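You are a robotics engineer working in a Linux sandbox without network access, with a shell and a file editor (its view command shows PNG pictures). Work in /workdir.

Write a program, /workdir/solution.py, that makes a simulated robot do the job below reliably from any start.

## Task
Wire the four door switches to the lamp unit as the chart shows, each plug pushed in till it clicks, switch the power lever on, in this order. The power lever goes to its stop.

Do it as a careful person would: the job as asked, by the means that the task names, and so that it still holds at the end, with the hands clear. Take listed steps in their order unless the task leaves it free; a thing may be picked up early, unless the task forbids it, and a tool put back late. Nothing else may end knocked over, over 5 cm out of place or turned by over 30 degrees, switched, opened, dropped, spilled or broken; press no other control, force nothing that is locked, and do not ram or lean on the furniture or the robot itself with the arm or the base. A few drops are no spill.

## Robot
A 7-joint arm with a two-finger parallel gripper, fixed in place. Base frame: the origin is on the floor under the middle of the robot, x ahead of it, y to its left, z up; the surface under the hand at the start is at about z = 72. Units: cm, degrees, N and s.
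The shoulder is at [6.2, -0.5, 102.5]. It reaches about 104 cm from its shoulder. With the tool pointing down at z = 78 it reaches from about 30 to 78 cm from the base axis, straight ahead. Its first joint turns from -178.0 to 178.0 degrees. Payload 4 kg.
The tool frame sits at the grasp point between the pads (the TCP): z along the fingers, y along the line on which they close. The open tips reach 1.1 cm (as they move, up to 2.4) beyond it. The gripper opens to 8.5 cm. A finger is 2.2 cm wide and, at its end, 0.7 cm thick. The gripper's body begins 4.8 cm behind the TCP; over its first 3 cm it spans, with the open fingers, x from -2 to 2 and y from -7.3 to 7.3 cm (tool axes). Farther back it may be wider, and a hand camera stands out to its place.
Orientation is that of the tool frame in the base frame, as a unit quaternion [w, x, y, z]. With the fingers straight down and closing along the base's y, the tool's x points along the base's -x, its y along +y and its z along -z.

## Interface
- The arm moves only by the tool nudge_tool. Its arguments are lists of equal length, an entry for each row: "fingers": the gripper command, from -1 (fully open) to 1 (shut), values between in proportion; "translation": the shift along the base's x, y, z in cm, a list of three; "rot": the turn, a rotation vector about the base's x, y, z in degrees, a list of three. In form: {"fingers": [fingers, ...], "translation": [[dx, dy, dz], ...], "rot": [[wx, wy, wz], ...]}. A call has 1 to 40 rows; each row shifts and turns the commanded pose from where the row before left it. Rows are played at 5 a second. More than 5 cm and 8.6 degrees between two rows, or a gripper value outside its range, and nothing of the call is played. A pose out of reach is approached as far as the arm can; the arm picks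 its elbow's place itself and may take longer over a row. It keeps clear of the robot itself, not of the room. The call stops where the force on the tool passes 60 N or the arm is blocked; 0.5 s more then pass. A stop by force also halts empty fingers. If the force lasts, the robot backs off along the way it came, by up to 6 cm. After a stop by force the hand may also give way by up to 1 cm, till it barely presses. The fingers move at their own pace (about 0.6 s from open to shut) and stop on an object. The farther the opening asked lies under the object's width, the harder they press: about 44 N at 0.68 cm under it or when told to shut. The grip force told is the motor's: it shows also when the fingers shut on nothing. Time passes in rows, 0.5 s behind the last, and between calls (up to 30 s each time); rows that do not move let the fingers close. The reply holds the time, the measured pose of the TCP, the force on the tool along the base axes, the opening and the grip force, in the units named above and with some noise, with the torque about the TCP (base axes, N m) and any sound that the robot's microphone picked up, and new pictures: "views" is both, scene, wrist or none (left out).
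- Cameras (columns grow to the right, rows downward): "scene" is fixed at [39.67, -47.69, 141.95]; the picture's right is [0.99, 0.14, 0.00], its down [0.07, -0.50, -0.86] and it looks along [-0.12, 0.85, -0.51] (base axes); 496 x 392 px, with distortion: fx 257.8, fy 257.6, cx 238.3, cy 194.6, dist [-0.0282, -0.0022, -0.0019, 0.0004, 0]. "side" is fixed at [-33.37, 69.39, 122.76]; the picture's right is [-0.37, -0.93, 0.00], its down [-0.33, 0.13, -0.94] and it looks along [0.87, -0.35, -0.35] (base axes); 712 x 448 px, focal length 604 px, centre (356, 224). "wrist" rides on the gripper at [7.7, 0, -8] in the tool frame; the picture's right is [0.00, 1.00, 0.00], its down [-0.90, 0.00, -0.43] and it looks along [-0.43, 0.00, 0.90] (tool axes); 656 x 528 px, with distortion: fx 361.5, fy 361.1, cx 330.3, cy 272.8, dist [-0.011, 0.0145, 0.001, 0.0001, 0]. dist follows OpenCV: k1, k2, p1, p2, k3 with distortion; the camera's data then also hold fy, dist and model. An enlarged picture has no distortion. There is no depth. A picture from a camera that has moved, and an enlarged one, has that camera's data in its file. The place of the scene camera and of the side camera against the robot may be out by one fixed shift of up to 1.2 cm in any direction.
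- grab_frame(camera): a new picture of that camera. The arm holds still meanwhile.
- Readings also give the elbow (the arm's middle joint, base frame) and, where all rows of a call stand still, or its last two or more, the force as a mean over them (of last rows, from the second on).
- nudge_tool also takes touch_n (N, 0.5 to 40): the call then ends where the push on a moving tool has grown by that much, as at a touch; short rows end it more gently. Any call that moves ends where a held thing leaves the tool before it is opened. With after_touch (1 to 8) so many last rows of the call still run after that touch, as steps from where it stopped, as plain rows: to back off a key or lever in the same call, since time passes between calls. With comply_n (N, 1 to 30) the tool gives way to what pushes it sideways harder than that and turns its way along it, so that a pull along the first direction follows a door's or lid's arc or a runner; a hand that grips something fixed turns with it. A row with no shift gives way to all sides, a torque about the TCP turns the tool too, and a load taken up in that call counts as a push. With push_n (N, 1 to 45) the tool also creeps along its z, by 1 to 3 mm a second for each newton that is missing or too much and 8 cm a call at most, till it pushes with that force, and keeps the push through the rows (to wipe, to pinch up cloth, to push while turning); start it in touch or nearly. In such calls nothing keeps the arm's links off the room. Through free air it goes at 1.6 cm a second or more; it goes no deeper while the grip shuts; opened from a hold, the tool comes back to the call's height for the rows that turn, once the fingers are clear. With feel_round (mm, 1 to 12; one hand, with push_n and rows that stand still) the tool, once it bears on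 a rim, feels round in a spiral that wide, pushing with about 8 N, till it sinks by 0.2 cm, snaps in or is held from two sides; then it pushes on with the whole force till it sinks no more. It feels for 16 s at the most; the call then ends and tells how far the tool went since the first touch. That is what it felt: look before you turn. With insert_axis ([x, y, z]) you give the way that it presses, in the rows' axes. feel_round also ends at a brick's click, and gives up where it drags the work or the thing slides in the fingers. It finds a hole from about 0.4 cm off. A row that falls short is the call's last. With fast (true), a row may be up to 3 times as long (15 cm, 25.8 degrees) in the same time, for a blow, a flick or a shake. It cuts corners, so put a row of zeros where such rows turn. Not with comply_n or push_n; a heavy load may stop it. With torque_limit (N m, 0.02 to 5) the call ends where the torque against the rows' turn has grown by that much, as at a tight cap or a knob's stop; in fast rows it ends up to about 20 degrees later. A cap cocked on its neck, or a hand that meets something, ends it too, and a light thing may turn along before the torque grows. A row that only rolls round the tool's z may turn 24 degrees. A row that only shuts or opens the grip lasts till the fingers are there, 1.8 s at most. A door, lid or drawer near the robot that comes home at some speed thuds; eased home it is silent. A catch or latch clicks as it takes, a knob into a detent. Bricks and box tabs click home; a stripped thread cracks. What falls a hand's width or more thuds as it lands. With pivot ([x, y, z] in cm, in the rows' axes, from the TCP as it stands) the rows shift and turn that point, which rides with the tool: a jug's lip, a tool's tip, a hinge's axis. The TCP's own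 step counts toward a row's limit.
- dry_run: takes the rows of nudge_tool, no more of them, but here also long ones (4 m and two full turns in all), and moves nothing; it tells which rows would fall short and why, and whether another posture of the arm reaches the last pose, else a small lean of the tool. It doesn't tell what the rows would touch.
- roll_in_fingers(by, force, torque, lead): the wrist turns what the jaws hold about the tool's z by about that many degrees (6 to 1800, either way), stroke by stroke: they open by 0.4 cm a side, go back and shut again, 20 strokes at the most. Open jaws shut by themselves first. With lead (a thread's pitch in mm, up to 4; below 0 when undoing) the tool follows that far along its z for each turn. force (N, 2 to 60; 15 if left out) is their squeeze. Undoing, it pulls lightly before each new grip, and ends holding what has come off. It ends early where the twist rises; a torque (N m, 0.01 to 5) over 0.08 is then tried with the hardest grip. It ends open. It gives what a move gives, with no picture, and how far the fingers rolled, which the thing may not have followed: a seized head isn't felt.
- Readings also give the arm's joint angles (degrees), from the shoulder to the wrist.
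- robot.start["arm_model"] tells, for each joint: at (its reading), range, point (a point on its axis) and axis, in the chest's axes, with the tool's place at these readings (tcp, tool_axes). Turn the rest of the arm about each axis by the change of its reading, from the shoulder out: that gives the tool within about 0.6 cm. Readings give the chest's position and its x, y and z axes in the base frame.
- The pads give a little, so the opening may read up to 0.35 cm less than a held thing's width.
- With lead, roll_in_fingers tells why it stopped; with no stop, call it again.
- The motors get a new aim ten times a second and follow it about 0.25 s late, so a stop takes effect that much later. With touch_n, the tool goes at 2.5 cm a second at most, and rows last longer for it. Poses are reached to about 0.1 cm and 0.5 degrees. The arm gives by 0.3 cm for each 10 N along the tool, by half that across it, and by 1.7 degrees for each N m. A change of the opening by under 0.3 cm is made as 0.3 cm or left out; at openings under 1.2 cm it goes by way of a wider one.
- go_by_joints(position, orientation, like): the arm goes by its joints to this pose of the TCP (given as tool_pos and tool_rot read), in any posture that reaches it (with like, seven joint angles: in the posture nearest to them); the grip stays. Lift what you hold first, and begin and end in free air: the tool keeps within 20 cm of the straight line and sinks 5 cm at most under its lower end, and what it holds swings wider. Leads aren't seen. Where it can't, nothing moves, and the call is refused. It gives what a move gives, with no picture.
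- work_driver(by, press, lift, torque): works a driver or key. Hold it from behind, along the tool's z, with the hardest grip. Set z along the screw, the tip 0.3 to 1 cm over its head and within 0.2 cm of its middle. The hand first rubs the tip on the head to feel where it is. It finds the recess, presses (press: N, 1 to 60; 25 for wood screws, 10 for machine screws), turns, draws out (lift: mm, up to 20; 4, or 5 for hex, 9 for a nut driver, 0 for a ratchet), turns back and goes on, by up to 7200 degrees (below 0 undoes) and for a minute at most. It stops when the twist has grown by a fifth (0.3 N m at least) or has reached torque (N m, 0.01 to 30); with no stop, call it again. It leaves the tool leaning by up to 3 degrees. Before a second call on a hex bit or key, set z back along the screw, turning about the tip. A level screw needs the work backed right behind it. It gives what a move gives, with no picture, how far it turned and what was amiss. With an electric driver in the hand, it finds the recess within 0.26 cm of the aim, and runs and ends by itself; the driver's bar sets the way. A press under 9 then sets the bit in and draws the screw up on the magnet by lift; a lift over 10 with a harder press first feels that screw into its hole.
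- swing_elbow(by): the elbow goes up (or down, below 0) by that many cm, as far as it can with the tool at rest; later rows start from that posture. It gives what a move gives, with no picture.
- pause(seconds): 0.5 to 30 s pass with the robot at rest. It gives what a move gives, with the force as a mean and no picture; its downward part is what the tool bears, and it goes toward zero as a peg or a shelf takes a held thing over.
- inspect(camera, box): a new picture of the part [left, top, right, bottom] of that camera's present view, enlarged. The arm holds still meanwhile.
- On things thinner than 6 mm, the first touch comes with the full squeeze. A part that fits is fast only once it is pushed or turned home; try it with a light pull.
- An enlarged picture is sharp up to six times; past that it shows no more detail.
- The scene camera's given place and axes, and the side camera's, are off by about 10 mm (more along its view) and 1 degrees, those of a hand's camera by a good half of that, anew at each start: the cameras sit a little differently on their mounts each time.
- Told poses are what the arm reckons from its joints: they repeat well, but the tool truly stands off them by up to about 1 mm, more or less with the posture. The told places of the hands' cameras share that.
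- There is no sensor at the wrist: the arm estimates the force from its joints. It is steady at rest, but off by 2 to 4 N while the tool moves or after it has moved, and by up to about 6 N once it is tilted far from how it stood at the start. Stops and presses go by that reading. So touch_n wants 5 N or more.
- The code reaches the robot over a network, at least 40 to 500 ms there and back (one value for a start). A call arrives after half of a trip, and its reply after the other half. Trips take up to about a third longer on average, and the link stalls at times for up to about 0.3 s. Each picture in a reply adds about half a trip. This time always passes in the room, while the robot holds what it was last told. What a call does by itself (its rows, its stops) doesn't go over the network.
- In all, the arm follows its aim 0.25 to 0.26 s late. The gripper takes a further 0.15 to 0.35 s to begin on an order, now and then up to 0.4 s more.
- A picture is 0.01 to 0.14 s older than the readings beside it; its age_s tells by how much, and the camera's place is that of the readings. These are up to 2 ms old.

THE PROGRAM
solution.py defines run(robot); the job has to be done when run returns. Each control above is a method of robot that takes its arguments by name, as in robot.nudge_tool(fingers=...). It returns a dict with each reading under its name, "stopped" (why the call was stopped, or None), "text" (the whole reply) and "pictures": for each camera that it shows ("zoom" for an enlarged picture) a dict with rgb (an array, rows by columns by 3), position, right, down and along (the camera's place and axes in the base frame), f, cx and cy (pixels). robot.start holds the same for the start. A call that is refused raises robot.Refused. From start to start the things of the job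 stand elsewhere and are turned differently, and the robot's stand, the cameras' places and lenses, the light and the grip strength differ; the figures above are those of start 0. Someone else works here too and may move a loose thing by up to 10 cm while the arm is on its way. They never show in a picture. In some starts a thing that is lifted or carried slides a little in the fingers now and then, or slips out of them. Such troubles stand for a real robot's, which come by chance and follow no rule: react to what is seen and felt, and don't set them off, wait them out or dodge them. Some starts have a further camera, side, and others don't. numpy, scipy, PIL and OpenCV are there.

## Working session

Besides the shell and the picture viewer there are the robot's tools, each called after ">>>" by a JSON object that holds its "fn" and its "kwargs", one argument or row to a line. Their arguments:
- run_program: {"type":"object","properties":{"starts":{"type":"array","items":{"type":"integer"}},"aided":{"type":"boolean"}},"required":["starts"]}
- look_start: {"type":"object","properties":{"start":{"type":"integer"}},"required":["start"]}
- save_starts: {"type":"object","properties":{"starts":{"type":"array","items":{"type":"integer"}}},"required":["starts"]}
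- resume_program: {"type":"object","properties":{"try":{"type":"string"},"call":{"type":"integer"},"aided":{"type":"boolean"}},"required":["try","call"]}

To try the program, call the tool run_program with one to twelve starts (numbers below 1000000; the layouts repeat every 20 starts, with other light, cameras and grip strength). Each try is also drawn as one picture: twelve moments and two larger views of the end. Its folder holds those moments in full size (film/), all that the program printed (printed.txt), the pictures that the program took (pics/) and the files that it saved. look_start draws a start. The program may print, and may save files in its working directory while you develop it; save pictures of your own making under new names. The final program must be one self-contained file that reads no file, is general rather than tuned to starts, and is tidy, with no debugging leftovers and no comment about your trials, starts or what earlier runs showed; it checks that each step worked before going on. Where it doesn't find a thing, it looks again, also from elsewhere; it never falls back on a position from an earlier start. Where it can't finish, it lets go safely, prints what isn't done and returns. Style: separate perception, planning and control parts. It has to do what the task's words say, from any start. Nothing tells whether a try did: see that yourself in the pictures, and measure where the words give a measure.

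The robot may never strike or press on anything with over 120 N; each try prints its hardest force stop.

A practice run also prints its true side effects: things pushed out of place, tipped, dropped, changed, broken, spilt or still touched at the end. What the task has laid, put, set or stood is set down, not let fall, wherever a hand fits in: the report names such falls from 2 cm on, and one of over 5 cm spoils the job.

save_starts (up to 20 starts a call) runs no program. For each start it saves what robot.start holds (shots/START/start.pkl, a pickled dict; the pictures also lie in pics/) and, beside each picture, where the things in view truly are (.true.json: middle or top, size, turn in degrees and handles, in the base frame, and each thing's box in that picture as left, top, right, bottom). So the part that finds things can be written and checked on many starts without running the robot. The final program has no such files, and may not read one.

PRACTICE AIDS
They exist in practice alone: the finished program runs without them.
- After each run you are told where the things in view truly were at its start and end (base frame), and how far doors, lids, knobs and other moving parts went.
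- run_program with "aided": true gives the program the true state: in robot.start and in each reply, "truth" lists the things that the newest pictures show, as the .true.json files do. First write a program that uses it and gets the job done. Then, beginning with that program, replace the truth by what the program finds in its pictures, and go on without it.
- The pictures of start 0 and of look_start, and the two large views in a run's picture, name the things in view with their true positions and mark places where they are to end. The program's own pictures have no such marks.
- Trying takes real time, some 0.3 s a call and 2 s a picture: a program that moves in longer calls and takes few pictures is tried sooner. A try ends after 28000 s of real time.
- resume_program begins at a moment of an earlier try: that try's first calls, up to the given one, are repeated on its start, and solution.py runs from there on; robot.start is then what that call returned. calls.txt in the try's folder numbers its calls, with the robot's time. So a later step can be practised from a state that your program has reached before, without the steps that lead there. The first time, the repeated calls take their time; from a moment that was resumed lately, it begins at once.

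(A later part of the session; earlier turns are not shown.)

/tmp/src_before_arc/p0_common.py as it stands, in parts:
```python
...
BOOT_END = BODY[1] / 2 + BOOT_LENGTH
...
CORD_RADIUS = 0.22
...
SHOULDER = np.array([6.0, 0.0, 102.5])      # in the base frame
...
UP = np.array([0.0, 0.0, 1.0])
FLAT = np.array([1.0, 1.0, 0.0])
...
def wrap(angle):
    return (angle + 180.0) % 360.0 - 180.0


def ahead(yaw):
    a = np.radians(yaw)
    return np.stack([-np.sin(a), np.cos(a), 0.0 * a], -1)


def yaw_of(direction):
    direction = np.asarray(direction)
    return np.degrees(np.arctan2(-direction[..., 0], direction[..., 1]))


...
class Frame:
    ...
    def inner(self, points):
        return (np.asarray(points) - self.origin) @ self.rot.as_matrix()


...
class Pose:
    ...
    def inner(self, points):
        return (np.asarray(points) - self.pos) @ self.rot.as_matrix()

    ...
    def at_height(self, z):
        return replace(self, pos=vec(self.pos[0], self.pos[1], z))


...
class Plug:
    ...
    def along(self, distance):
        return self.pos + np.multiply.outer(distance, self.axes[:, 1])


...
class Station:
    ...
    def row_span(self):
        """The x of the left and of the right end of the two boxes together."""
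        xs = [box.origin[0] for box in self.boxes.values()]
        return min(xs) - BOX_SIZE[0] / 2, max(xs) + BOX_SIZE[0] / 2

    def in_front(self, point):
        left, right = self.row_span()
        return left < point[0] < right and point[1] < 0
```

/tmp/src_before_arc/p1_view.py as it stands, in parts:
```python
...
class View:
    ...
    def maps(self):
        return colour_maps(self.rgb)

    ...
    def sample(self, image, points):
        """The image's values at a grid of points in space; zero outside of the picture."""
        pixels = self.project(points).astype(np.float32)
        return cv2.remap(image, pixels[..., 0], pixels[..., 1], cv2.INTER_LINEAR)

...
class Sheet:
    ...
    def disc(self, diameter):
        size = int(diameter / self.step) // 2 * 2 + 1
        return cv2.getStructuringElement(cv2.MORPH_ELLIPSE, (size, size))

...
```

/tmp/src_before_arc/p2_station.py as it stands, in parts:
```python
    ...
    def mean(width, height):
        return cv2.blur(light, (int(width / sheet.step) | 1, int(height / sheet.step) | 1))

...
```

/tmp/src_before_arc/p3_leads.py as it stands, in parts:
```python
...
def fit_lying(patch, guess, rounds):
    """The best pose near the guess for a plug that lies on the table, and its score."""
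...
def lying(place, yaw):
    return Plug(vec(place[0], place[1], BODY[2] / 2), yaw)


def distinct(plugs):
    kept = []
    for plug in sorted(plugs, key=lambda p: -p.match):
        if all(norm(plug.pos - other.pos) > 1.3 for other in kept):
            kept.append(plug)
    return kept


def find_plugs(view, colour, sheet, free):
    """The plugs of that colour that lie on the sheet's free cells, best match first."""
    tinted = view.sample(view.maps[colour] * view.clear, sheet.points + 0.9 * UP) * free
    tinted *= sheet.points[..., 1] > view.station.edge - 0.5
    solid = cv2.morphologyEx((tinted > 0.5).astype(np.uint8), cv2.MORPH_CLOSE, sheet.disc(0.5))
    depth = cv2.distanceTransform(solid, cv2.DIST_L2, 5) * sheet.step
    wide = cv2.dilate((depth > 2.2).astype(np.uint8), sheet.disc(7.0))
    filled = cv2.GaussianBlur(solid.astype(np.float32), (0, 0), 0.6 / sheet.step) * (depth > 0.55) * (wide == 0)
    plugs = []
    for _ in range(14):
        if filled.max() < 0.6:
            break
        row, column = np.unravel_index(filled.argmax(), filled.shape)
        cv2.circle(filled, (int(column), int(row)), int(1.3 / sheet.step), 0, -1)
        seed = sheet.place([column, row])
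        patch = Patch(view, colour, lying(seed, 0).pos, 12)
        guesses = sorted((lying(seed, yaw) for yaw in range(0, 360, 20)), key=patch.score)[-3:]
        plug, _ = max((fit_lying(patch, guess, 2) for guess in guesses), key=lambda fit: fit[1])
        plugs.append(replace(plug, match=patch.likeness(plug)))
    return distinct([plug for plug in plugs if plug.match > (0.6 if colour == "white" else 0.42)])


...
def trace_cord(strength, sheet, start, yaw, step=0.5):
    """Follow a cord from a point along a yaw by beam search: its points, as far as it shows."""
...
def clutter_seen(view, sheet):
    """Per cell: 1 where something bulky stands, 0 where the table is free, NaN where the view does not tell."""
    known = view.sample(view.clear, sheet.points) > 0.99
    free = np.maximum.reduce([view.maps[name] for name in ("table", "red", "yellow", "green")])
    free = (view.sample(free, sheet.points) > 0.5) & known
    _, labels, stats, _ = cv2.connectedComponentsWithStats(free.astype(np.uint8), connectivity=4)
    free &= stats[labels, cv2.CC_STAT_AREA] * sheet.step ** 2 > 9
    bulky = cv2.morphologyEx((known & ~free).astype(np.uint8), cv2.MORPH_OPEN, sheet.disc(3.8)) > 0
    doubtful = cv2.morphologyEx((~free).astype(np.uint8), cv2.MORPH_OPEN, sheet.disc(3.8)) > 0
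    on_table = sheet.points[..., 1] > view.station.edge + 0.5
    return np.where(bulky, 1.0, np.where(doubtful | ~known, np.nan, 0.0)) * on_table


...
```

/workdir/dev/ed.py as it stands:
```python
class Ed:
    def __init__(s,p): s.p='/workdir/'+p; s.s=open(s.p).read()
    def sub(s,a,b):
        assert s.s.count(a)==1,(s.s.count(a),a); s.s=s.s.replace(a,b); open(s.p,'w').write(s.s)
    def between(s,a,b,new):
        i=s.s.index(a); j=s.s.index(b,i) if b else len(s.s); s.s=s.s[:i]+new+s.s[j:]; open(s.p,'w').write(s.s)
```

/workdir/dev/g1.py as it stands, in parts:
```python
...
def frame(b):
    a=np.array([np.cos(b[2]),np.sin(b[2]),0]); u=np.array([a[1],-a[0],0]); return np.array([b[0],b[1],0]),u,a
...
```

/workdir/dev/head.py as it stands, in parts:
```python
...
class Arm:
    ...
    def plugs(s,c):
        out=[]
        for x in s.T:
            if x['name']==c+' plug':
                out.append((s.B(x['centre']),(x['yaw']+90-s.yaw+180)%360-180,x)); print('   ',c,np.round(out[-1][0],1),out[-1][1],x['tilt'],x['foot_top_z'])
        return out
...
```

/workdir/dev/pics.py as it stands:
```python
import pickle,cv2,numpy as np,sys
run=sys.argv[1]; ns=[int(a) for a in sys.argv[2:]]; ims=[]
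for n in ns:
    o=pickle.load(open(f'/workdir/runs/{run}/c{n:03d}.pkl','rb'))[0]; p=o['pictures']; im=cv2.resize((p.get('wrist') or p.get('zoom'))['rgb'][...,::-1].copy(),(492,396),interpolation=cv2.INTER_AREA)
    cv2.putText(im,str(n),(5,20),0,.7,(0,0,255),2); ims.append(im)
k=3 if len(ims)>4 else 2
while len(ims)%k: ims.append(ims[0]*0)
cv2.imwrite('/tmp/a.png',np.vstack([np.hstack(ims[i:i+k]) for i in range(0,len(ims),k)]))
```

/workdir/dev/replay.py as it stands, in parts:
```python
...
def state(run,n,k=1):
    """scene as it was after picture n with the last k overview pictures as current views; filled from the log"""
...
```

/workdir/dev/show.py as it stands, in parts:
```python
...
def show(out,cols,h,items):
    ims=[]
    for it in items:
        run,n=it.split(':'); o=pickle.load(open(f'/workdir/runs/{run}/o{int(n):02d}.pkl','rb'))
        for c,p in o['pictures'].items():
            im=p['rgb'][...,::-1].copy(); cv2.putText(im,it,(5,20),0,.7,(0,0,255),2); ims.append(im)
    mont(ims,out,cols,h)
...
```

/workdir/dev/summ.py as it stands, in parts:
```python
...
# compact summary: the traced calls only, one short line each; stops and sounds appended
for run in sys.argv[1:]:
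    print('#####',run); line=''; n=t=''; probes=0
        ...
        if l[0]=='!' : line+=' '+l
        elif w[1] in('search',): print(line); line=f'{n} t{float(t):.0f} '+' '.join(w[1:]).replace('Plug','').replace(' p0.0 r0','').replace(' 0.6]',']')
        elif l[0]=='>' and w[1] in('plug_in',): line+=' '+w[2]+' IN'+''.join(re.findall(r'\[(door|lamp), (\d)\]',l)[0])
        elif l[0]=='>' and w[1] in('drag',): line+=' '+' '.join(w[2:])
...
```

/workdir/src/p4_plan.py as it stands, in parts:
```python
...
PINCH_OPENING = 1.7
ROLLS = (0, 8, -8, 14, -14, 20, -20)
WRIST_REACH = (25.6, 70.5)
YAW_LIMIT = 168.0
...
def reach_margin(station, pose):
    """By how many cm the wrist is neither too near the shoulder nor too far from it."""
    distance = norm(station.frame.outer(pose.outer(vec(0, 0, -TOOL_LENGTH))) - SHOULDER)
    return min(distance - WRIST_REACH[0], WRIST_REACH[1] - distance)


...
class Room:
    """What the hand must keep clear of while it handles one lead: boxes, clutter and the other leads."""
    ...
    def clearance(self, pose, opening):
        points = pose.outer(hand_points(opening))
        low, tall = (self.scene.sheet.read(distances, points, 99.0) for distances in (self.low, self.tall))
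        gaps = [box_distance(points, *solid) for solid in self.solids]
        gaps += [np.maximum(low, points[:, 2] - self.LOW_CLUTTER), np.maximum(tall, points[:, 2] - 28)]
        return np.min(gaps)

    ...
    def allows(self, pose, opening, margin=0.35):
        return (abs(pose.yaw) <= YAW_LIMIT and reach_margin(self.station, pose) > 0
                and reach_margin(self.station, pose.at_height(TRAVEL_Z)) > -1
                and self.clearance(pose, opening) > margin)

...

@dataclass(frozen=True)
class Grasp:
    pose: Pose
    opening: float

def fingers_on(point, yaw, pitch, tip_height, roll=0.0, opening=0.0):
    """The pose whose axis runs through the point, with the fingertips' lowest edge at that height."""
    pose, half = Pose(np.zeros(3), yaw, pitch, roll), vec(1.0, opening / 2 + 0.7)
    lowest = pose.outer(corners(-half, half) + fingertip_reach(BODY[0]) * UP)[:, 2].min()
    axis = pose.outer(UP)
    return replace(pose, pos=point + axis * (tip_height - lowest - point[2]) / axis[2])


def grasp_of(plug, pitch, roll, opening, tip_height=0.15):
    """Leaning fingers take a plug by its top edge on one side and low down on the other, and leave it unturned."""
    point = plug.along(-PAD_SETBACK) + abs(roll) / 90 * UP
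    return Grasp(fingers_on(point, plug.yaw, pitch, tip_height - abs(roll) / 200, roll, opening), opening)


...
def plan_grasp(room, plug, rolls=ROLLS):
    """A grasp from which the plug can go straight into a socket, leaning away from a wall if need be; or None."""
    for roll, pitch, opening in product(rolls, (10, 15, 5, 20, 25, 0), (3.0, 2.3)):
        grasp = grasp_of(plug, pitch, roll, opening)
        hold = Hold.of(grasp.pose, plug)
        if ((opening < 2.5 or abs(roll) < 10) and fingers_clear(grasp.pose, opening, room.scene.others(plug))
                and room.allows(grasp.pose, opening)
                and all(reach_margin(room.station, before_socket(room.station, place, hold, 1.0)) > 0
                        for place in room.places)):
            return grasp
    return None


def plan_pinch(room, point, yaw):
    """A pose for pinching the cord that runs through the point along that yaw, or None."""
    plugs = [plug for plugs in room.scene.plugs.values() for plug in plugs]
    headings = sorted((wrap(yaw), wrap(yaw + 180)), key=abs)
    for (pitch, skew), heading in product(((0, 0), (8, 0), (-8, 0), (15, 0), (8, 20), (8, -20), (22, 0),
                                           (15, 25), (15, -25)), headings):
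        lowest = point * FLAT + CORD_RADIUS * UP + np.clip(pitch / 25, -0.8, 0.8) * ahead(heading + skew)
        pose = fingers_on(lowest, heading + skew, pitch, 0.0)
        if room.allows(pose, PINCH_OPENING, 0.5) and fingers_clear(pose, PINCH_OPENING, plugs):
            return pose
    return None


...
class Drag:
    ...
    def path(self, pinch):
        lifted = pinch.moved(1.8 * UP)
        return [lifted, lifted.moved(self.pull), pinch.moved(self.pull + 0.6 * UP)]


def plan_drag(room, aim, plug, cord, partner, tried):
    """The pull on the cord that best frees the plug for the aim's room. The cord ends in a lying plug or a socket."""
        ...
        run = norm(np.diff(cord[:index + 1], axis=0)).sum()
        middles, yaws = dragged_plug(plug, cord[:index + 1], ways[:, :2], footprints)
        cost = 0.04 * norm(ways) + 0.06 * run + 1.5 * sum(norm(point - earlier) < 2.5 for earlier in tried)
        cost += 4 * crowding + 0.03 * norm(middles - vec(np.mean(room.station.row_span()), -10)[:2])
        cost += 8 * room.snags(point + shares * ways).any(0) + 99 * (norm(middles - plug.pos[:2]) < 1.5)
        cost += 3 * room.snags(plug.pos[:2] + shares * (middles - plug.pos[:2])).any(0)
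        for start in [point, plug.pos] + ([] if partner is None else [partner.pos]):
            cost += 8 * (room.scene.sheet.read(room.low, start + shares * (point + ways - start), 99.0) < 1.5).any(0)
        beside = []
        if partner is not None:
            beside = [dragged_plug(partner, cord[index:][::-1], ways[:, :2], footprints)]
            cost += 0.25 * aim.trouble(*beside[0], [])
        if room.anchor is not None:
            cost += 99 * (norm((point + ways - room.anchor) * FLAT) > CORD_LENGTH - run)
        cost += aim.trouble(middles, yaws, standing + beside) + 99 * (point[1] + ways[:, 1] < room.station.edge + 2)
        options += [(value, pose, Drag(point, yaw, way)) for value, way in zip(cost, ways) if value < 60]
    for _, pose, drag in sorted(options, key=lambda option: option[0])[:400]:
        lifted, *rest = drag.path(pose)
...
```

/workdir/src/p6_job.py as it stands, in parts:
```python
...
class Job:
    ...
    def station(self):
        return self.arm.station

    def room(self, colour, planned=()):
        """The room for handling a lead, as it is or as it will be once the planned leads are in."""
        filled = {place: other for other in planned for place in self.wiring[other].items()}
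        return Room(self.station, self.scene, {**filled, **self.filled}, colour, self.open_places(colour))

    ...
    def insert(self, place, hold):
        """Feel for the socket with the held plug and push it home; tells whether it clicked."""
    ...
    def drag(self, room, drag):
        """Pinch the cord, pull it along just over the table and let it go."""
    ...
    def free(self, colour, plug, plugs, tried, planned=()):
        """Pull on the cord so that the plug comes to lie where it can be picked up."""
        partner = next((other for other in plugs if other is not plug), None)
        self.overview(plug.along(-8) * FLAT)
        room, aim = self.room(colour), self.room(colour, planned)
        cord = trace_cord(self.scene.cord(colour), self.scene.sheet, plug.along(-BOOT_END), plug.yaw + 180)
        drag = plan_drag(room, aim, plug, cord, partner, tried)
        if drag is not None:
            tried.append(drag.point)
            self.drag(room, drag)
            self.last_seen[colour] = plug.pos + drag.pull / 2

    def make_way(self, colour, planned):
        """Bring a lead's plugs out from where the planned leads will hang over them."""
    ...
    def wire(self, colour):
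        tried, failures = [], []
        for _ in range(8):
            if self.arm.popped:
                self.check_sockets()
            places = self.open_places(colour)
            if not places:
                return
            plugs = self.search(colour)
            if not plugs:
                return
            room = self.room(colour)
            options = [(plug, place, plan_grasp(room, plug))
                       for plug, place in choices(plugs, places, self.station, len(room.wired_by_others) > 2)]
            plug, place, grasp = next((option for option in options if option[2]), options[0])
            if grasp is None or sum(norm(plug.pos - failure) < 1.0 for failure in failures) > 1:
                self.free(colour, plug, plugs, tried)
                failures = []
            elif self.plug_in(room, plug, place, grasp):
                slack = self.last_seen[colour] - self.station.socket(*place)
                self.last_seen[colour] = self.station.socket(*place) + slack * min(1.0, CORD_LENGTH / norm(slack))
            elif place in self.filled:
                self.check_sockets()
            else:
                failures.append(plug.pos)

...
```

```bash
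cd /workdir; python3 dev/summ.py 027_start41 027_start43 027_start45 027_start46 | cut -c1-190 | uniq -f2 | head -70; python3 dev/side.py 027_start41 027_start43 027_start45 027_start46
```

```text
##### 027_start41
 J@3 J@14 J@30 J@39
41 t79 search [([5.5 -15.3] y-124 m0.9), ([8.2 -11.6] y-124 m0.9)] white INdoor2 OK
60 t132 search [([2.6 -17.6] y-116 m0.9)] white INlamp0 OK
76 t176 search [([-32.2 -9.3] y72 m0.8), ([-30.7 -4.8] y72 m0.8)] red INlamp3 J@79 heldp-6.0r0 OK
96 t236 search [([-23.4 -9.6] y80 m0.9)] red INdoor1 J@99 OK
115 t295 search [([-37.8 17.7] y-24 m0.8), ([-33.6 15.8] y-24 m0.8)] yellow INdoor3 heldp4.5r0 OK
134 t356 search [([-35.8 11.3] y20 m0.8)] yellow INlamp2 OK
153 t419 search [([12.4 18.3] y-12 m0.8), ([7.9 19.2] y-8 m0.8)] green INlamp1 OK
170 t478 search [([11.3 8.0] y-28 m0.9)] plan_grasp:NO@170 green Drag([6.4 -8.7 0.] y147 by [3.9 -0.6 0.])
185 t504 search [([11.6 7.7] y-16 m0.9)] plan_grasp:NO@185 green Drag([9.2 -6.6 0.] y171 by [7.7 -9.1 0.])
200 t533 search [([13.4 -2.4] y-24 m0.9)] green INdoor0 heldp9.8r0 OK check_sockets@221
##### 027_start43
35 t80 search [([-2.1 -9.4] y-112 m0.9), ([-0.3 -5.2] y-112 m0.9)] roll8 white INdoor2 heldp0.0r-4 probes2 OK
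55 t131 search [([-4.6 -9.1] y-116 m0.9)] white INlamp0 OK
73 t173 search [([-37.0 -13.3] y72 m0.9), ([-35.4 -9.1] y72 m0.8)] red INlamp3 insert:NO@99 probes4 OK
111 t263 search [([-21.9 -13.4] y80 m0.9)] red INdoor1 OK
129 t307 search [([-31.9 16.9] y-8 m0.8), ([-27.4 16.5] y-4 m0.8)] yellow INdoor3 OK
147 t368 search [([-31.8 11.5] y12 m0.8)] roll-14 yellow INlamp2 heldp0.0r11 OK
166 t430 search [([4.0 12.9] y8 m0.8), ([8.7 13.3] y8 m0.8)] green INlamp1 OK
183 t488 search [([10.0 4.9] y156 m0.8)] plan_grasp:NO@183 plan_drag:NO@185
187 t496 search [([10.0 5.1] y156 m0.5)] plan_grasp:NO@187 plan_drag:NO@189
191 t502 search [([10.0 4.9] y156 m0.8)] plan_grasp:NO@191 plan_drag:NO@193
195 t509 search [([10.0 5.1] y156 m0.5)] plan_grasp:NO@195 plan_drag:NO@197
199 t516 search [([10.0 4.9] y156 m0.8)] plan_grasp:NO@199 plan_drag:NO@201
203 t523 search [([10.0 5.1] y156 m0.5)] plan_grasp:NO@203 plan_drag:NO@205
207 t530 search [([10.0 4.9] y156 m0.8)] plan_grasp:NO@207 plan_drag:NO@209 check_sockets@213
215 t543 search [([10.0 5.1] y156 m0.5)] plan_grasp:NO@215 plan_drag:NO@217
219 t549 search [([10.0 4.9] y156 m0.8)] plan_grasp:NO@219 plan_drag:NO@221
223 t557 search [([10.0 4.9] y-16 m0.6)] plan_grasp:NO@223 green Drag([4.9 -7.0 0.] y145 by [13.8 -8. 0.])
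238 t584 search [([12. -10.3] y-52 m0.6)] green INdoor0 OK check_sockets@258
##### 027_start45
 ! DRY row_2,_3,_4,_5_(row_2:_joint_7_at_its_end_(1_is_at_t J@11 J@25
35 t96 search [([9.0 -14.8] y-96 m0.9), ([9.4 -10.3] y-96 m0.9)] white INdoor2 OK
54 t155 search [([3.0 -14.7] y-96 m0.9)] white INlamp0 OK
70 t202 search [([-31.7 -8.4] y56 m0.9), ([-29.2 -4.5] y56 m0.9)] red INlamp3 OK
87 t261 search [([-23.9 -9.3] y72 m0.9)] red INdoor1 J@90 between_fingers@92 OK
106 t314 search [([-30.2 22.7] y12 m0.6), ([-34.7 21.7] y12 m0.6)] plan_grasp:NO@106 plan_grasp:NO@106 plan_drag:NO@108
110 t324 search [([-30.2 22.7] y12 m0.6), ([-34.7 21.7] y12 m0.6)] plan_grasp:NO@110 plan_grasp:NO@110 plan_drag:NO@112
114 t333 search [([-30.2 22.7] y12 m0.6), ([-34.7 21.7] y12 m0.6)] plan_grasp:NO@114 plan_grasp:NO@114 plan_drag:NO@116
118 t343 search [([-30.2 22.7] y12 m0.6), ([-34.7 21.5] y12 m0.6)] plan_grasp:NO@118 plan_grasp:NO@118 plan_drag:NO@120
122 t353 search [([-30.2 22.7] y12 m0.6), ([-34.7 21.7] y12 m0.6)] plan_grasp:NO@122 plan_grasp:NO@122 plan_drag:NO@124
126 t363 search [([-30.2 22.7] y12 m0.6), ([-34.7 21.7] y12 m0.6)] plan_grasp:NO@126 plan_grasp:NO@126 plan_drag:NO@128
130 t372 search [([-30.2 22.7] y12 m0.6), ([-34.7 21.5] y12 m0.6)] plan_grasp:NO@130 plan_grasp:NO@130 plan_drag:NO@132
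134 t383 search [([-30.2 22.7] y12 m0.6), ([-34.7 21.7] y12 m0.6)] plan_grasp:NO@134 plan_grasp:NO@134 plan_drag:NO@136
138 t394 search [([13.5 10.7] y20 m0.9), ([17.7 12.4] y20 m0.9)] roll-8 green INlamp1 OK
156 t457 search [([15.0 8.2] y-20 m0.9)] roll8 green INdoor0 heldp-1.5r-7 OK check_sockets@177
179 t537 search [([-30.2 22.7] y12 m0.6), ([-34.7 21.7] y12 m0.6)] plan_grasp:NO@179 plan_grasp:NO@179 plan_drag:NO@181
183 t546 search [([-34.7 21.5] y12 m0.6), ([-30.2 22.7] y12 m0.6)] plan_grasp:NO@183 plan_grasp:NO@183 plan_drag:NO@185
187 t556 search [([-30.2 22.7] y12 m0.6), ([-34.7 21.5] y12 m0.6)] plan_grasp:NO@187 plan_grasp:NO@187 plan_drag:NO@189
191 t565 search [([-30.2 22.7] y12 m0.6), ([-34.7 21.7] y12 m0.6)] plan_grasp:NO@191 plan_grasp:NO@191 plan_drag:NO@193
195 t574 search [([-30.2 22.7] y12 m0.6), ([-34.7 21.7] y12 m0.6)] plan_grasp:NO@195 plan_grasp:NO@195 plan_drag:NO@197
199 t584 search [([-30.2 22.7] y12 m0.6), ([-34.7 21.7] y12 m0.6)] plan_grasp:NO@199 plan_grasp:NO@199 plan_drag:NO@201
203 t593 search [([-30.2 22.7] y12 m0.6), ([-34.7 21.5] y12 m0.6)] plan_grasp:NO@203 plan_grasp:NO@203 plan_drag:NO@205
207 t602 search [([-30.2 22.7] y12 m0.6), ([-34.7 21.7] y12 m0.5)] plan_grasp:NO@207 plan_grasp:NO@207 plan_drag:NO@209 check_sockets@213
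215 t621 search [([-30.2 22.7] y12 m0.6), ([-34.7 21.5] y12 m0.6)] plan_grasp:NO@215 plan_grasp:NO@215 plan_drag:NO@217
219 t630 search [([-30.2 22.7] y12 m0.6), ([-34.7 21.7] y12 m0.6)] plan_grasp:NO@219 plan_grasp:NO@219 plan_drag:NO@221
223 t640 search [([-30.2 22.7] y12 m0.6), ([-34.7 21.5] y12 m0.6)] plan_grasp:NO@223 plan_grasp:NO@223 plan_drag:NO@225
227 t649 search [([-30.2 22.7] y12 m0.6), ([-34.7 21.7] y12 m0.6)] plan_grasp:NO@227 plan_grasp:NO@227 plan_drag:NO@229
231 t658 search [([-30.2 22.7] y12 m0.6), ([-34.7 21.5] y12 m0.6)] plan_grasp:NO@231 plan_grasp:NO@231 plan_drag:NO@233
235 t668 search [([-30.2 22.7] y12 m0.6), ([-34.7 21.5] y12 m0.5)] plan_grasp:NO@235 plan_grasp:NO@235 plan_drag:NO@237
239 t678 search [([-30.2 22.7] y12 m0.6), ([-34.7 21.7] y12 m0.6)] plan_grasp:NO@239 plan_grasp:NO@239 plan_drag:NO@241
243 t687 search [([-30.2 22.7] y12 m0.6), ([-34.7 21.7] y12 m0.5)] plan_grasp:NO@243 plan_grasp:NO@243 plan_drag:NO@245 check_sockets@249
##### 027_start46
37 t91 search [([4.4 -11.9] y-112 m0.9), ([2.8 -16.1] y-112 m0.9)] plan_grasp:NO@37 white INdoor2 OK
55 t144 search [([1.4 -15.9] y-100 m0.9)] roll-14 white INlamp0 heldp0.4r15 push:NO@69 insert:NO@83 probes4 heldp5.6r7 OK
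93 t232 search [([-37.0 -10.8] y56 m0.9), ([-34.5 -6.9] y56 m0.9)] red INlamp3 OK
111 t292 search [([-24.7 -11.4] y80 m0.9)] red INdoor1 OK
127 t335 search [([-31.5 15.0] y-24 m0.8), ([-35.7 17.0] y-24 m0.8)] yellow INdoor3 OK
146 t400 search [([-34.5 10.8] y12 m0.8)] yellow INlamp2 OK
027_start41 w (8,-12) y-125 L door hand_ok -> other (4,-18) y64/90 h1.3 
027_start41 r (-31,-5) y72 R lamp hand_ok -> other (-23,-10) y79/90 h1.3 
027_start41 y (-33,16) y-24 R door hand_BAD -> other (-36,11) y20/90 h1.3 
027_start41 g (8,19) y-11 L lamp hand_BAD -> other (11,8) y-26/90 h1.3 
027_start43 w (-0,-5) y-114 L door hand_ok -> other (-4,-9) y-116/90 h1.3 
027_start43 r (-35,-9) y71 R lamp hand_ok -> other (-22,-13) y82/90 h1.3 
027_start43 y (-27,17) y-6 R door hand_BAD -> other (-32,12) y14/90 h1.3 
027_start43 g (4,13) y5 L lamp hand_BAD -> other (10,6) y-141/90 h1.6 SIDE
027_start45 w (10,-10) y-96 L door hand_ok -> other (3,-15) y-97/90 h1.3 
027_start45 r (-29,-4) y58 R lamp hand_ok -> other (-24,-9) y73/90 h1.3 
027_start45 g (13,11) y22 L lamp hand_BAD -> other (15,8) y-19/90 h1.3 
027_start46 w (4,-12) y-112 L door hand_ok -> other (1,-16) y-99/90 h1.3 
027_start46 r (-35,-7) y56 R lamp hand_ok -> other (-25,-11) y79/90 h1.3 
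027_start46 y (-31,15) y-26 R door hand_BAD -> other (-34,11) y11/90 h1.3 
027_start46 g (17,15) y32 L lamp hand_BAD -> other (13,4) y49/74 h2.6 SIDE
```

```bash
cd /workdir && cat dev/replay.py; python3 dev/pics.py 027_start45 106 108; cp /tmp/a.png /tmp/b.png; python3 dev/pics.py 027_start43 183 185 187 223
```

```text
from lib import *
from kin import station
import re
def state(run,n,k=1):
    """scene as it was after picture n with the last k overview pictures as current views; filled from the log"""
    st=station(run,n); sc=Scene.empty(st); ns=[]; filled={}; place=None
    for l in open(f'/workdir/runs/{run}/log.txt'):
        m=re.match(r"  (\d+) t.* p(\S+) r.* w(\S+) g.*wrist",l)
        m0=re.match(r"\s+(\d+) ",l)
        if m0 and int(m0[1])>n: break
        if m and float(m[3])>8 and abs(float(m[2])+10)<1.5: ns.append(int(m[1]))
        m=re.match(r"> plug_in\s+(\w+).*\[(door|lamp), (\d)\]",l)
        if m: place=(m[2],int(m[3])); c=m[1]
        if l.startswith('= plug_in True'): filled[place]=c
    V=lambda i:View(shot(pickle.load(open(f'/workdir/runs/{run}/c{i:03d}.pkl','rb'))[0]),st)
    for i in ns[:4]:
        v=V(i); f=clutter_seen(v,sc.sheet); sc.seen=f if sc.seen is None else np.fmin(sc.seen,f)
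    sc.clutter=np.nan_to_num(sc.seen).astype(np.float32); sc=sc.renewed()
    for i in ns[-k:]: sc.add(V(i))
    return st,sc,filled
def crop(im,sc,x0,x1,y0,y1,scale):
    a=((np.array([x0,y0])-sc.sheet.low)/sc.sheet.step*scale).astype(int); b=((np.array([x1,y1])-sc.sheet.low)/sc.sheet.step*scale).astype(int); H=im.shape[0]
    return im[max(H-b[1],0):H-max(a[1],0),max(a[0],0):b[0]]
if __name__=='__main__':
    ims=[]
    for spec in sys.argv[1:]:
        run,n,c=spec.split(':'); st,sc,filled=state(run,int(n),2); room=Room(st,sc,filled,c,[])
        own=[p for p in filled if filled[p]==c]; plugs=sc.plugs[c][:2-len(own)]; plug=next((p for p in plugs if plan_grasp(room,p) is None),plugs[0])
        partner=next((p for p in plugs if p is not plug),None); anchor=st.socket(*own[0])-3.7*ahead(0) if own else None
        cord=trace_cord(sc.cord(c),sc.sheet,plug.along(-BOOT_END),plug.yaw+180); d=plan_drag(room,room,plug,cord,partner,anchor,[])
        print(spec,plug.pos,plug.yaw,len(cord),d)
        ex=[(cord,(0,0,0))]+([(np.array([d.point,d.point+d.pull]),(255,0,255))] if d else [])
        x=np.clip(plug.pos[0],-28,5); ims.append(crop(topview(sc,ex,2),sc,x-20,x+20,-21,21,2)[:540,:530])
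    ims=[cv2.resize(i,(530,540)) for i in ims]
    while len(ims)%3 and len(ims)>3: ims.append(ims[0]*0)
    cv2.imwrite('/tmp/a.png',np.vstack([np.hstack(ims[k:k+3]) for k in range(0,len(ims),3)]))
```

View /tmp/b.png

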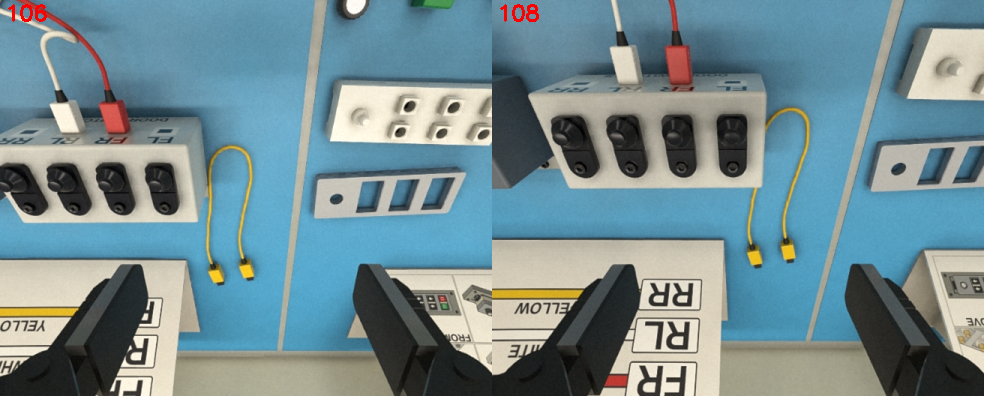

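View /tmp/a.png

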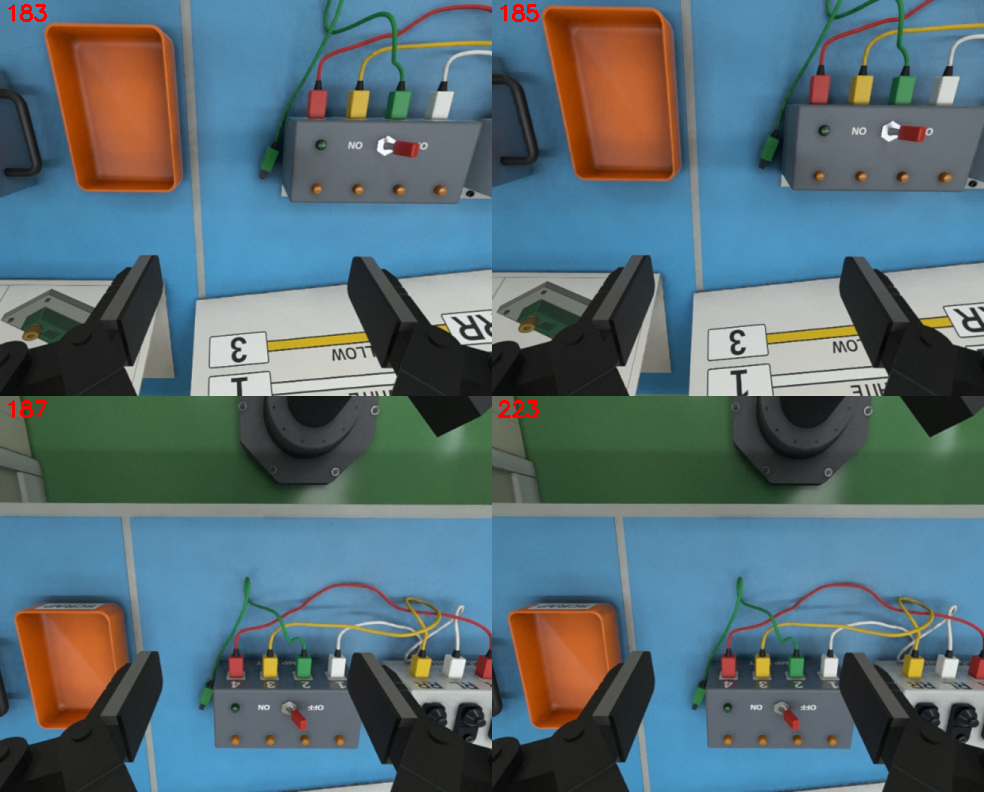

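```bash
cd /workdir/dev && sed -i 's/plan_drag(room,room,plug,cord,partner,anchor,\[\])/plan_drag(room,room,plug,cord,partner,[])/' replay.py && cat lib.py | head -30; cat > /tmp/t.py <<'E'
import sys; sys.path.insert(0,'/workdir/dev')
from replay import *
st,sc,filled=state('027_start45',108,2); room=Room(st,sc,filled,'yellow',[('door',3),('lamp',2)])
print('shoulder',st.frame.inner(SHOULDER))
for plug in sc.plugs['yellow'][:2]:
    print(plug.pos,plug.yaw)
    for p in (25,35,45,55):
        g=grasp_of(plug,p,0,2.3); print('  grasp',p,round(reach_margin(st,g.pose),1),round(reach_margin(st,g.pose.at_height(15)),1),round(room.clearance(g.pose,2.3),1))
    cord=trace_cord(sc.cord('yellow'),sc.sheet,plug.along(-BOOT_END),plug.yaw+180); print(len(cord))
    for i in range(4,min(len(cord)-2,56),6):
        y=yaw_of(cord[i+2]-cord[i-2]); h=min((wrap(y),wrap(y+180)),key=abs); out=[]
        for p in (0,22,35,45):
            pose=fingers_on(cord[i],h,p,0); out.append(f'{reach_margin(st,pose):.0f}/{room.clearance(pose,1.7):.1f}')
        print('  ',cord[i][:2].round(),round(h),out,plan_pinch(room,cord[i],y) is not None)
E
python3 /tmp/t.py
```

```text
import glob,pickle,sys,types,numpy as np
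np.set_printoptions(suppress=True,precision=2,linewidth=200)
S=types.ModuleType('S'); sys.modules['S']=S
for f in sorted(glob.glob('/workdir/src/p*.py')): exec(compile(open(f).read(),f,'exec'),S.__dict__)
globals().update({k:v for k,v in S.__dict__.items() if not k.startswith('__')})
def shot(o,cam='wrist',pose=None):
    p=pose or o; q=p['tool_rot']
    return Shot(o['pictures'][cam],np.array(p['tool_pos']),Rot.from_quat([q[1],q[2],q[3],q[0]]),p['grip_width'])
def O(run,n): return pickle.load(open(f'/workdir/runs/{run}/o{n:02d}.pkl','rb'))
OLD=(21,22,23,24,25,26,27,28,29,33,39)
def tplugs(T,st,c=None):
    out=[]
    for t in T:
        if t['name'].endswith('plug') and (c is None or t['name'].startswith(c)):
            yaw=wrap(t['yaw']-st.frame.yaw); p=st.frame.inner(t['centre'])-0.6*ahead(yaw); out.append((t['name'].split()[0],p,yaw,t))
    return out
def overlay(view,colour,plug,per=36):
    P=Patch(view,colour,plug.pos,per); z=P.zoom
    sh=np.float32([[z,0,-z*P.corner[0]],[0,z,-z*P.corner[1]]]); im=cv2.warpAffine(view.rgb[...,::-1],sh,(P.side,P.side)).copy()
    L=P.drawn(plug); e=(cv2.dilate(L,np.ones((2,2),np.uint8))!=cv2.erode(L,np.ones((2,2),np.uint8))); o=im.copy(); o[e]=(255,0,255)
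    m=np.dstack([P.black,P.tinted,1-P.visible])*255
    return np.hstack([o,m.astype(np.uint8)])
def topview(sc,extra=None,scale=1):
    sh=sc.sheet; im=np.dstack([mosaic(sc.views,sh,lambda v:v.sample(v.rgb[...,c].astype(np.float32),sh.points+.3*UP)) for c in (2,1,0)]).astype(np.uint8).copy()
    e=cv2.morphologyEx((sc.clutter>.5).astype(np.uint8),cv2.MORPH_GRADIENT,np.ones((2,2),np.uint8))>0; im[e]=(255,0,255)
    im=cv2.resize(im,None,fx=scale,fy=scale)
    px=lambda p:((np.asarray(p)[...,:2]-sh.low)/sh.step*scale).round().astype(np.int32)
    for c,ps in sc.plugs.items():
        for p in ps: cv2.arrowedLine(im,tuple(map(int,px(p.along(-1.3)))),tuple(map(int,px(p.along(4.)))),(0,0,0),1,tipLength=.3)
    for pts,col in extra or []: cv2.polylines(im,[px(pts)],False,col,1)
shoulder [ -5.59 -60.59  30.58]
```

```bash
cd /workdir/dev && python3 - <<'E'
from ed import Ed
e=Ed('dev/replay.py')
e.sub("if m and float(m[3])>8 and abs(float(m[2])+10)<1.5: ns.append(int(m[1]))","if m and float(m[3])>8 and (abs(float(m[2])+10)<1.5 or ns): ns.append(int(m[1]))")
e=Ed('dev/summ.py')
e.sub("elif w[1] in('search',): print(line); line=","elif w[1] in('search',): show(line); line=")
e.sub("for run in sys.argv[1:]:","last=[None,0]\ndef show(l):\n    key=re.sub(r'@\\d+|^\\d+ t\\d+|\\(\\[.*?\\)','',l)\n    if key==last[0] and 'OK' not in l: last[1]+=1; return\n    if last[1]: print('   x',last[1]+1)\n    last[:]=key,0; print(l.replace(' search',''))\nfor run in sys.argv[1:]:")
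e.sub("    print(line)\n","    show(line)\n")
E
python3 /tmp/t.py
```

```text
shoulder [ -5.59 -60.59  30.58]
[-30.29  22.78   0.65] 12.0
  grasp 25 -2.0 -3.0 0.0
  grasp 35 3.1 2.4 -1.1
  grasp 45 7.4 7.4 -1.6
  grasp 55 10.8 11.7 -1.4
73
   [-30.  19.] 1 ['-12/0.0', '-0/-1.5', '6/-1.7', '10/-2.8'] False
   [-30.  16.] -7 ['-10/0.8', '2/-1.4', '8/-1.4', '11/-1.5'] False
   [-30.  13.] -9 ['-7/0.5', '4/-0.9', '10/-1.9', '13/-2.9'] False
   [-31.  10.] -4 ['-4/-0.5', '7/-2.4', '13/-3.5', '17/-3.3'] False
   [-31.   7.] -4 ['-1/-2.8', '10/-3.0', '16/-3.0', '19/-2.7'] False
   [-32.   4.] -44 ['1/-2.6', '5/-1.3', '6/-0.3', '6/0.2'] False
   [-34.   4.] 55 ['0/-0.6', '11/-2.0', '16/-2.8', '19/-3.6'] False
   [-35.   6.] 0 ['-3/-0.1', '9/-0.5', '14/-0.5', '18/-0.3'] False
   [-35.   9.] -11 ['-5/-0.1', '5/-0.1', '10/-0.5', '13/-0.3'] False
[-34.79  21.73   0.65] 12.0
  grasp 25 -2.5 -3.5 1.0
  grasp 35 2.6 1.9 -0.9
  grasp 45 6.9 6.8 -1.0
  grasp 55 10.2 11.0 -0.9
73
   [-34.  18.] 7 ['-13/1.1', '-0/0.1', '6/-0.3', '10/-0.4'] False
   [-34.  15.] -9 ['-10/2.9', '1/0.7', '6/-0.9', '10/-1.5'] False
   [-35.  12.] -9 ['-7/0.9', '3/-0.5', '9/-0.9', '12/-1.1'] False
   [-35.   9.] -11 ['-5/-0.2', '5/-0.1', '10/-0.4', '13/-0.3'] False
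   [-35.   6.] 3 ['-2/-0.2', '9/-0.7', '15/-0.7', '19/-0.4'] False
   [-34.   3.] 70 ['0/-1.0', '9/-1.8', '12/-2.5', '14/-3.3'] False
   [-32.   4.] -37 ['1/-2.8', '6/-1.8', '8/-1.0', '9/-0.2'] False
   [-31.   7.] -3 ['-2/-2.8', '10/-3.2', '16/-3.0', '19/-3.1'] False
   [-31.  10.] -5 ['-5/-0.3', '7/-2.3', '13/-3.2', '16/-3.4'] False
```

```bash
cd /workdir && cat > /tmp/e.py <<'E'
import sys; sys.path.insert(0,'dev')
from ed import Ed
e=Ed('src/p4_plan.py')
e.between('    for (pitch, skew), heading in product(','        if room.allows(pose, PINCH_OPENING','''    for (pitch, roll, skew), heading in product(PINCH_LEANS, headings):
        lowest = point * FLAT + CORD_RADIUS * UP + np.clip(pitch / 25, -0.8, 0.8) * ahead(heading + skew)
        pose = fingers_on(lowest, heading + skew, pitch, 0.0, roll, 2 * CORD_RADIUS)
''')
e.sub('''WRIST_REACH =''','''PINCH_LEANS = sorted(product((0, 8, -8, 15, -15, 22, -22, 28), (0, 8, -8), (0, 22, -22)),      # pitch, roll, skew
                     key=lambda lean: np.abs(lean) @ (1.0, 2.2, 0.6))
WRIST_REACH =''')
e.sub('(10, 15, 5, 20, 25, 0)','(10, 15, 5, 20, 25, 0, 30)')
e=Ed('src/p3_leads.py')
e.sub('''def distinct(plugs):''','''def trailing_cord(view, colour, plug):
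    """From 0 to 1: how plainly a cord of that colour runs on from the plug's boot."""
    rays = np.arange(0.3, 2.4, 0.2)[:, None] * ahead(plug.yaw + np.arange(145, 216, 5))[:, None]
    return view.sample(view.maps[colour], plug.along(-BOOT_END) + rays - 0.15 * UP).mean(1).max()


def distinct(plugs):''')
e.sub('''        plug, _ = max((fit_lying(patch, guess, 2) for guess in guesses), key=lambda fit: fit[1])
''','''        fits = [fit_lying(patch, guess, 2) for guess in guesses + [lying(seed, guesses[-1].yaw + 180)]]
        plug, _ = max(fits, key=lambda fit: fit[1] + 1.5 * trailing_cord(view, colour, fit[0]))
''')
E
python3 /tmp/e.py; cat >> /tmp/t.py <<'E'
import time; t=time.time()
for plug in sc.plugs['yellow'][:2]:
    g=plan_grasp(room,plug); print(g and (g.pose,g.opening))
    cord=trace_cord(sc.cord('yellow'),sc.sheet,plug.along(-BOOT_END),plug.yaw+180)
    d=plan_drag(room,room,plug,cord,[p for p in sc.plugs['yellow'] if p is not plug][0],[]); print(d,d and plan_pinch(room,d.point,d.yaw),time.time()-t)
for n in (183,187,191,195):
    st,sc,filled=state('027_start43',n,1); print([(p.pos,p.yaw,round(p.match,2)) for p in sc.plugs['green']])
st,sc,filled=state('027_start46',37,1); room=Room(st,sc,filled,'white',[('door',2),('lamp',0)]); print('shoulder',st.frame.inner(SHOULDER))
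for plug in sc.plugs['white'][:2]:
    for p in (0,10,20):
        g=grasp_of(plug,p,0,3); print(plug.pos,plug.yaw,p,round(reach_margin(st,g.pose),1),round(reach_margin(st,g.pose.at_height(15)),1),round(room.clearance(g.pose,3),1))
E
python3 /tmp/t.py | tail -14
```

```text
Drag(point=array([-35.31,   4.82,   0.  ]), yaw=np.float64(18.715075517657734), pull=array([ -7.18, -19.73,   0.  ])) Pose(pos=array([-35.66,   4.77,   2.7 ]), yaw=np.float64(-3.2849244823422623), pitch=15, roll=-8) 1.323206901550293
None
Drag(point=array([-35.13,   4.35,   0.  ]), yaw=np.float64(-154.07974787437638), pull=array([ -7.18, -19.73,   0.  ])) Pose(pos=array([-35.35,   4.11,   2.53]), yaw=np.float64(-132.07974787437638), pitch=0, roll=8) 2.498481035232544
[(array([10.05,  4.84,  0.65]), np.float64(-20.0), np.float64(0.83)), (array([-3.9 , -1.46,  0.65]), np.float64(0.0), np.float64(0.52))]
[(array([10.05,  4.99,  0.65]), np.float64(-16.0), np.float64(0.67))]
[(array([10.05,  4.84,  0.65]), np.float64(-20.0), np.float64(0.84)), (array([-3.9 , -1.46,  0.65]), np.float64(0.0), np.float64(0.52))]
[(array([10.05,  4.99,  0.65]), np.float64(-16.0), np.float64(0.67))]
shoulder [ -0.78 -50.69  30.43]
[  4.48 -11.93   0.65] -112.0 0 13.8 16.6 2.6
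[  4.48 -11.93   0.65] -112.0 10 15.6 18.2 2.6
[  4.48 -11.93   0.65] -112.0 20 18.0 20.1 2.6
[  2.83 -16.13   0.65] -112.0 0 9.4 12.6 0.4
[  2.83 -16.13   0.65] -112.0 10 11.4 14.3 0.2
[  2.83 -16.13   0.65] -112.0 20 14.1 16.4 0.0
```

```bash
cd /workdir && cat > /tmp/e.py <<'E'
import sys; sys.path.insert(0,'dev')
from ed import Ed
e=Ed('src/p3_leads.py')
e.between('    bulky = cv2.morphologyEx((known','\n\n@dataclass\nclass Scene','''    free |= sheet.points[..., 1] < view.station.edge + 0.5
    bulky = cv2.morphologyEx((known & ~free).astype(np.uint8), cv2.MORPH_OPEN, sheet.disc(3.8)) > 0
    doubtful = cv2.morphologyEx((~free).astype(np.uint8), cv2.MORPH_OPEN, sheet.disc(3.8)) > 0
    return np.where(bulky, 1.0, np.where(doubtful | ~known, np.nan, 0.0))
''')
e=Ed('src/p4_plan.py')
e.sub('''        beside = []
''','''        cost += room.station.beyond_row(point[0] + ways[:, 0], 7.0)
        beside = []
''')
e=Ed('src/p0_common.py')
e.sub('''    def in_front(self, point):''','''    def beyond_row(self, x, allowance):
        """By how much more than the allowance x lies to either side of the boxes, where other work is kept."""
        left, right = self.row_span()
        return np.maximum(np.maximum(left - x, x - right) - allowance, 0.0)

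    def in_front(self, point):''')
e=Ed('src/p6_job.py')
e.sub('''        """Pull on the cord so that the plug comes to lie where it can be picked up."""''','''        """Pull on the cord so that the plug comes to lie where it can be picked up; tells whether there was a way."""''')
e.sub('''            self.last_seen[colour] = plug.pos + drag.pull / 2
''','''            self.last_seen[colour] = plug.pos + drag.pull / 2
        return drag is not None
''')
e.sub('''        tried, failures = [], []
''','''        tried, failures, baffled = [], [], 0
''')
e.sub('''            if not places:
                return
            plugs''','''            if not places or baffled > 1:
                return
            plugs''')
e.sub('''                self.free(colour, plug, plugs, tried)
                failures = []''','''                baffled += not any(self.free(colour, option[0], plugs, tried) for option in options)
                failures = []''')
E
python3 /tmp/e.py; python3 /tmp/t.py | tail -13 | cut -c1-200; dev/build.sh
```

```text
None
Drag(point=array([-35.39,   7.31,   0.  ]), yaw=np.float64(174.49999999999972), pull=array([ -0., -21.,   0.])) Pose(pos=array([-35.74,   7.27,   2.7 ]), yaw=np.float64(-5.500000000000227), pitch=15, 
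[(array([10.05,  4.84,  0.65]), np.float64(-20.0), np.float64(0.83)), (array([-3.9 , -1.46,  0.65]), np.float64(0.0), np.float64(0.52))]
[(array([10.05,  4.99,  0.65]), np.float64(-16.0), np.float64(0.67))]
[(array([10.05,  4.84,  0.65]), np.float64(-20.0), np.float64(0.84)), (array([-3.9 , -1.46,  0.65]), np.float64(0.0), np.float64(0.52))]
[(array([10.05,  4.99,  0.65]), np.float64(-16.0), np.float64(0.67))]
shoulder [ -0.78 -50.69  30.43]
[  4.48 -11.93   0.65] -112.0 0 13.8 16.6 5.1
[  4.48 -11.93   0.65] -112.0 10 15.6 18.2 4.5
[  4.48 -11.93   0.65] -112.0 20 18.0 20.1 3.8
[  2.83 -16.13   0.65] -112.0 0 9.4 12.6 9.1
[  2.83 -16.13   0.65] -112.0 10 11.4 14.3 8.5
[  2.83 -16.13   0.65] -112.0 20 14.1 16.4 7.9
2025 solution.py
```

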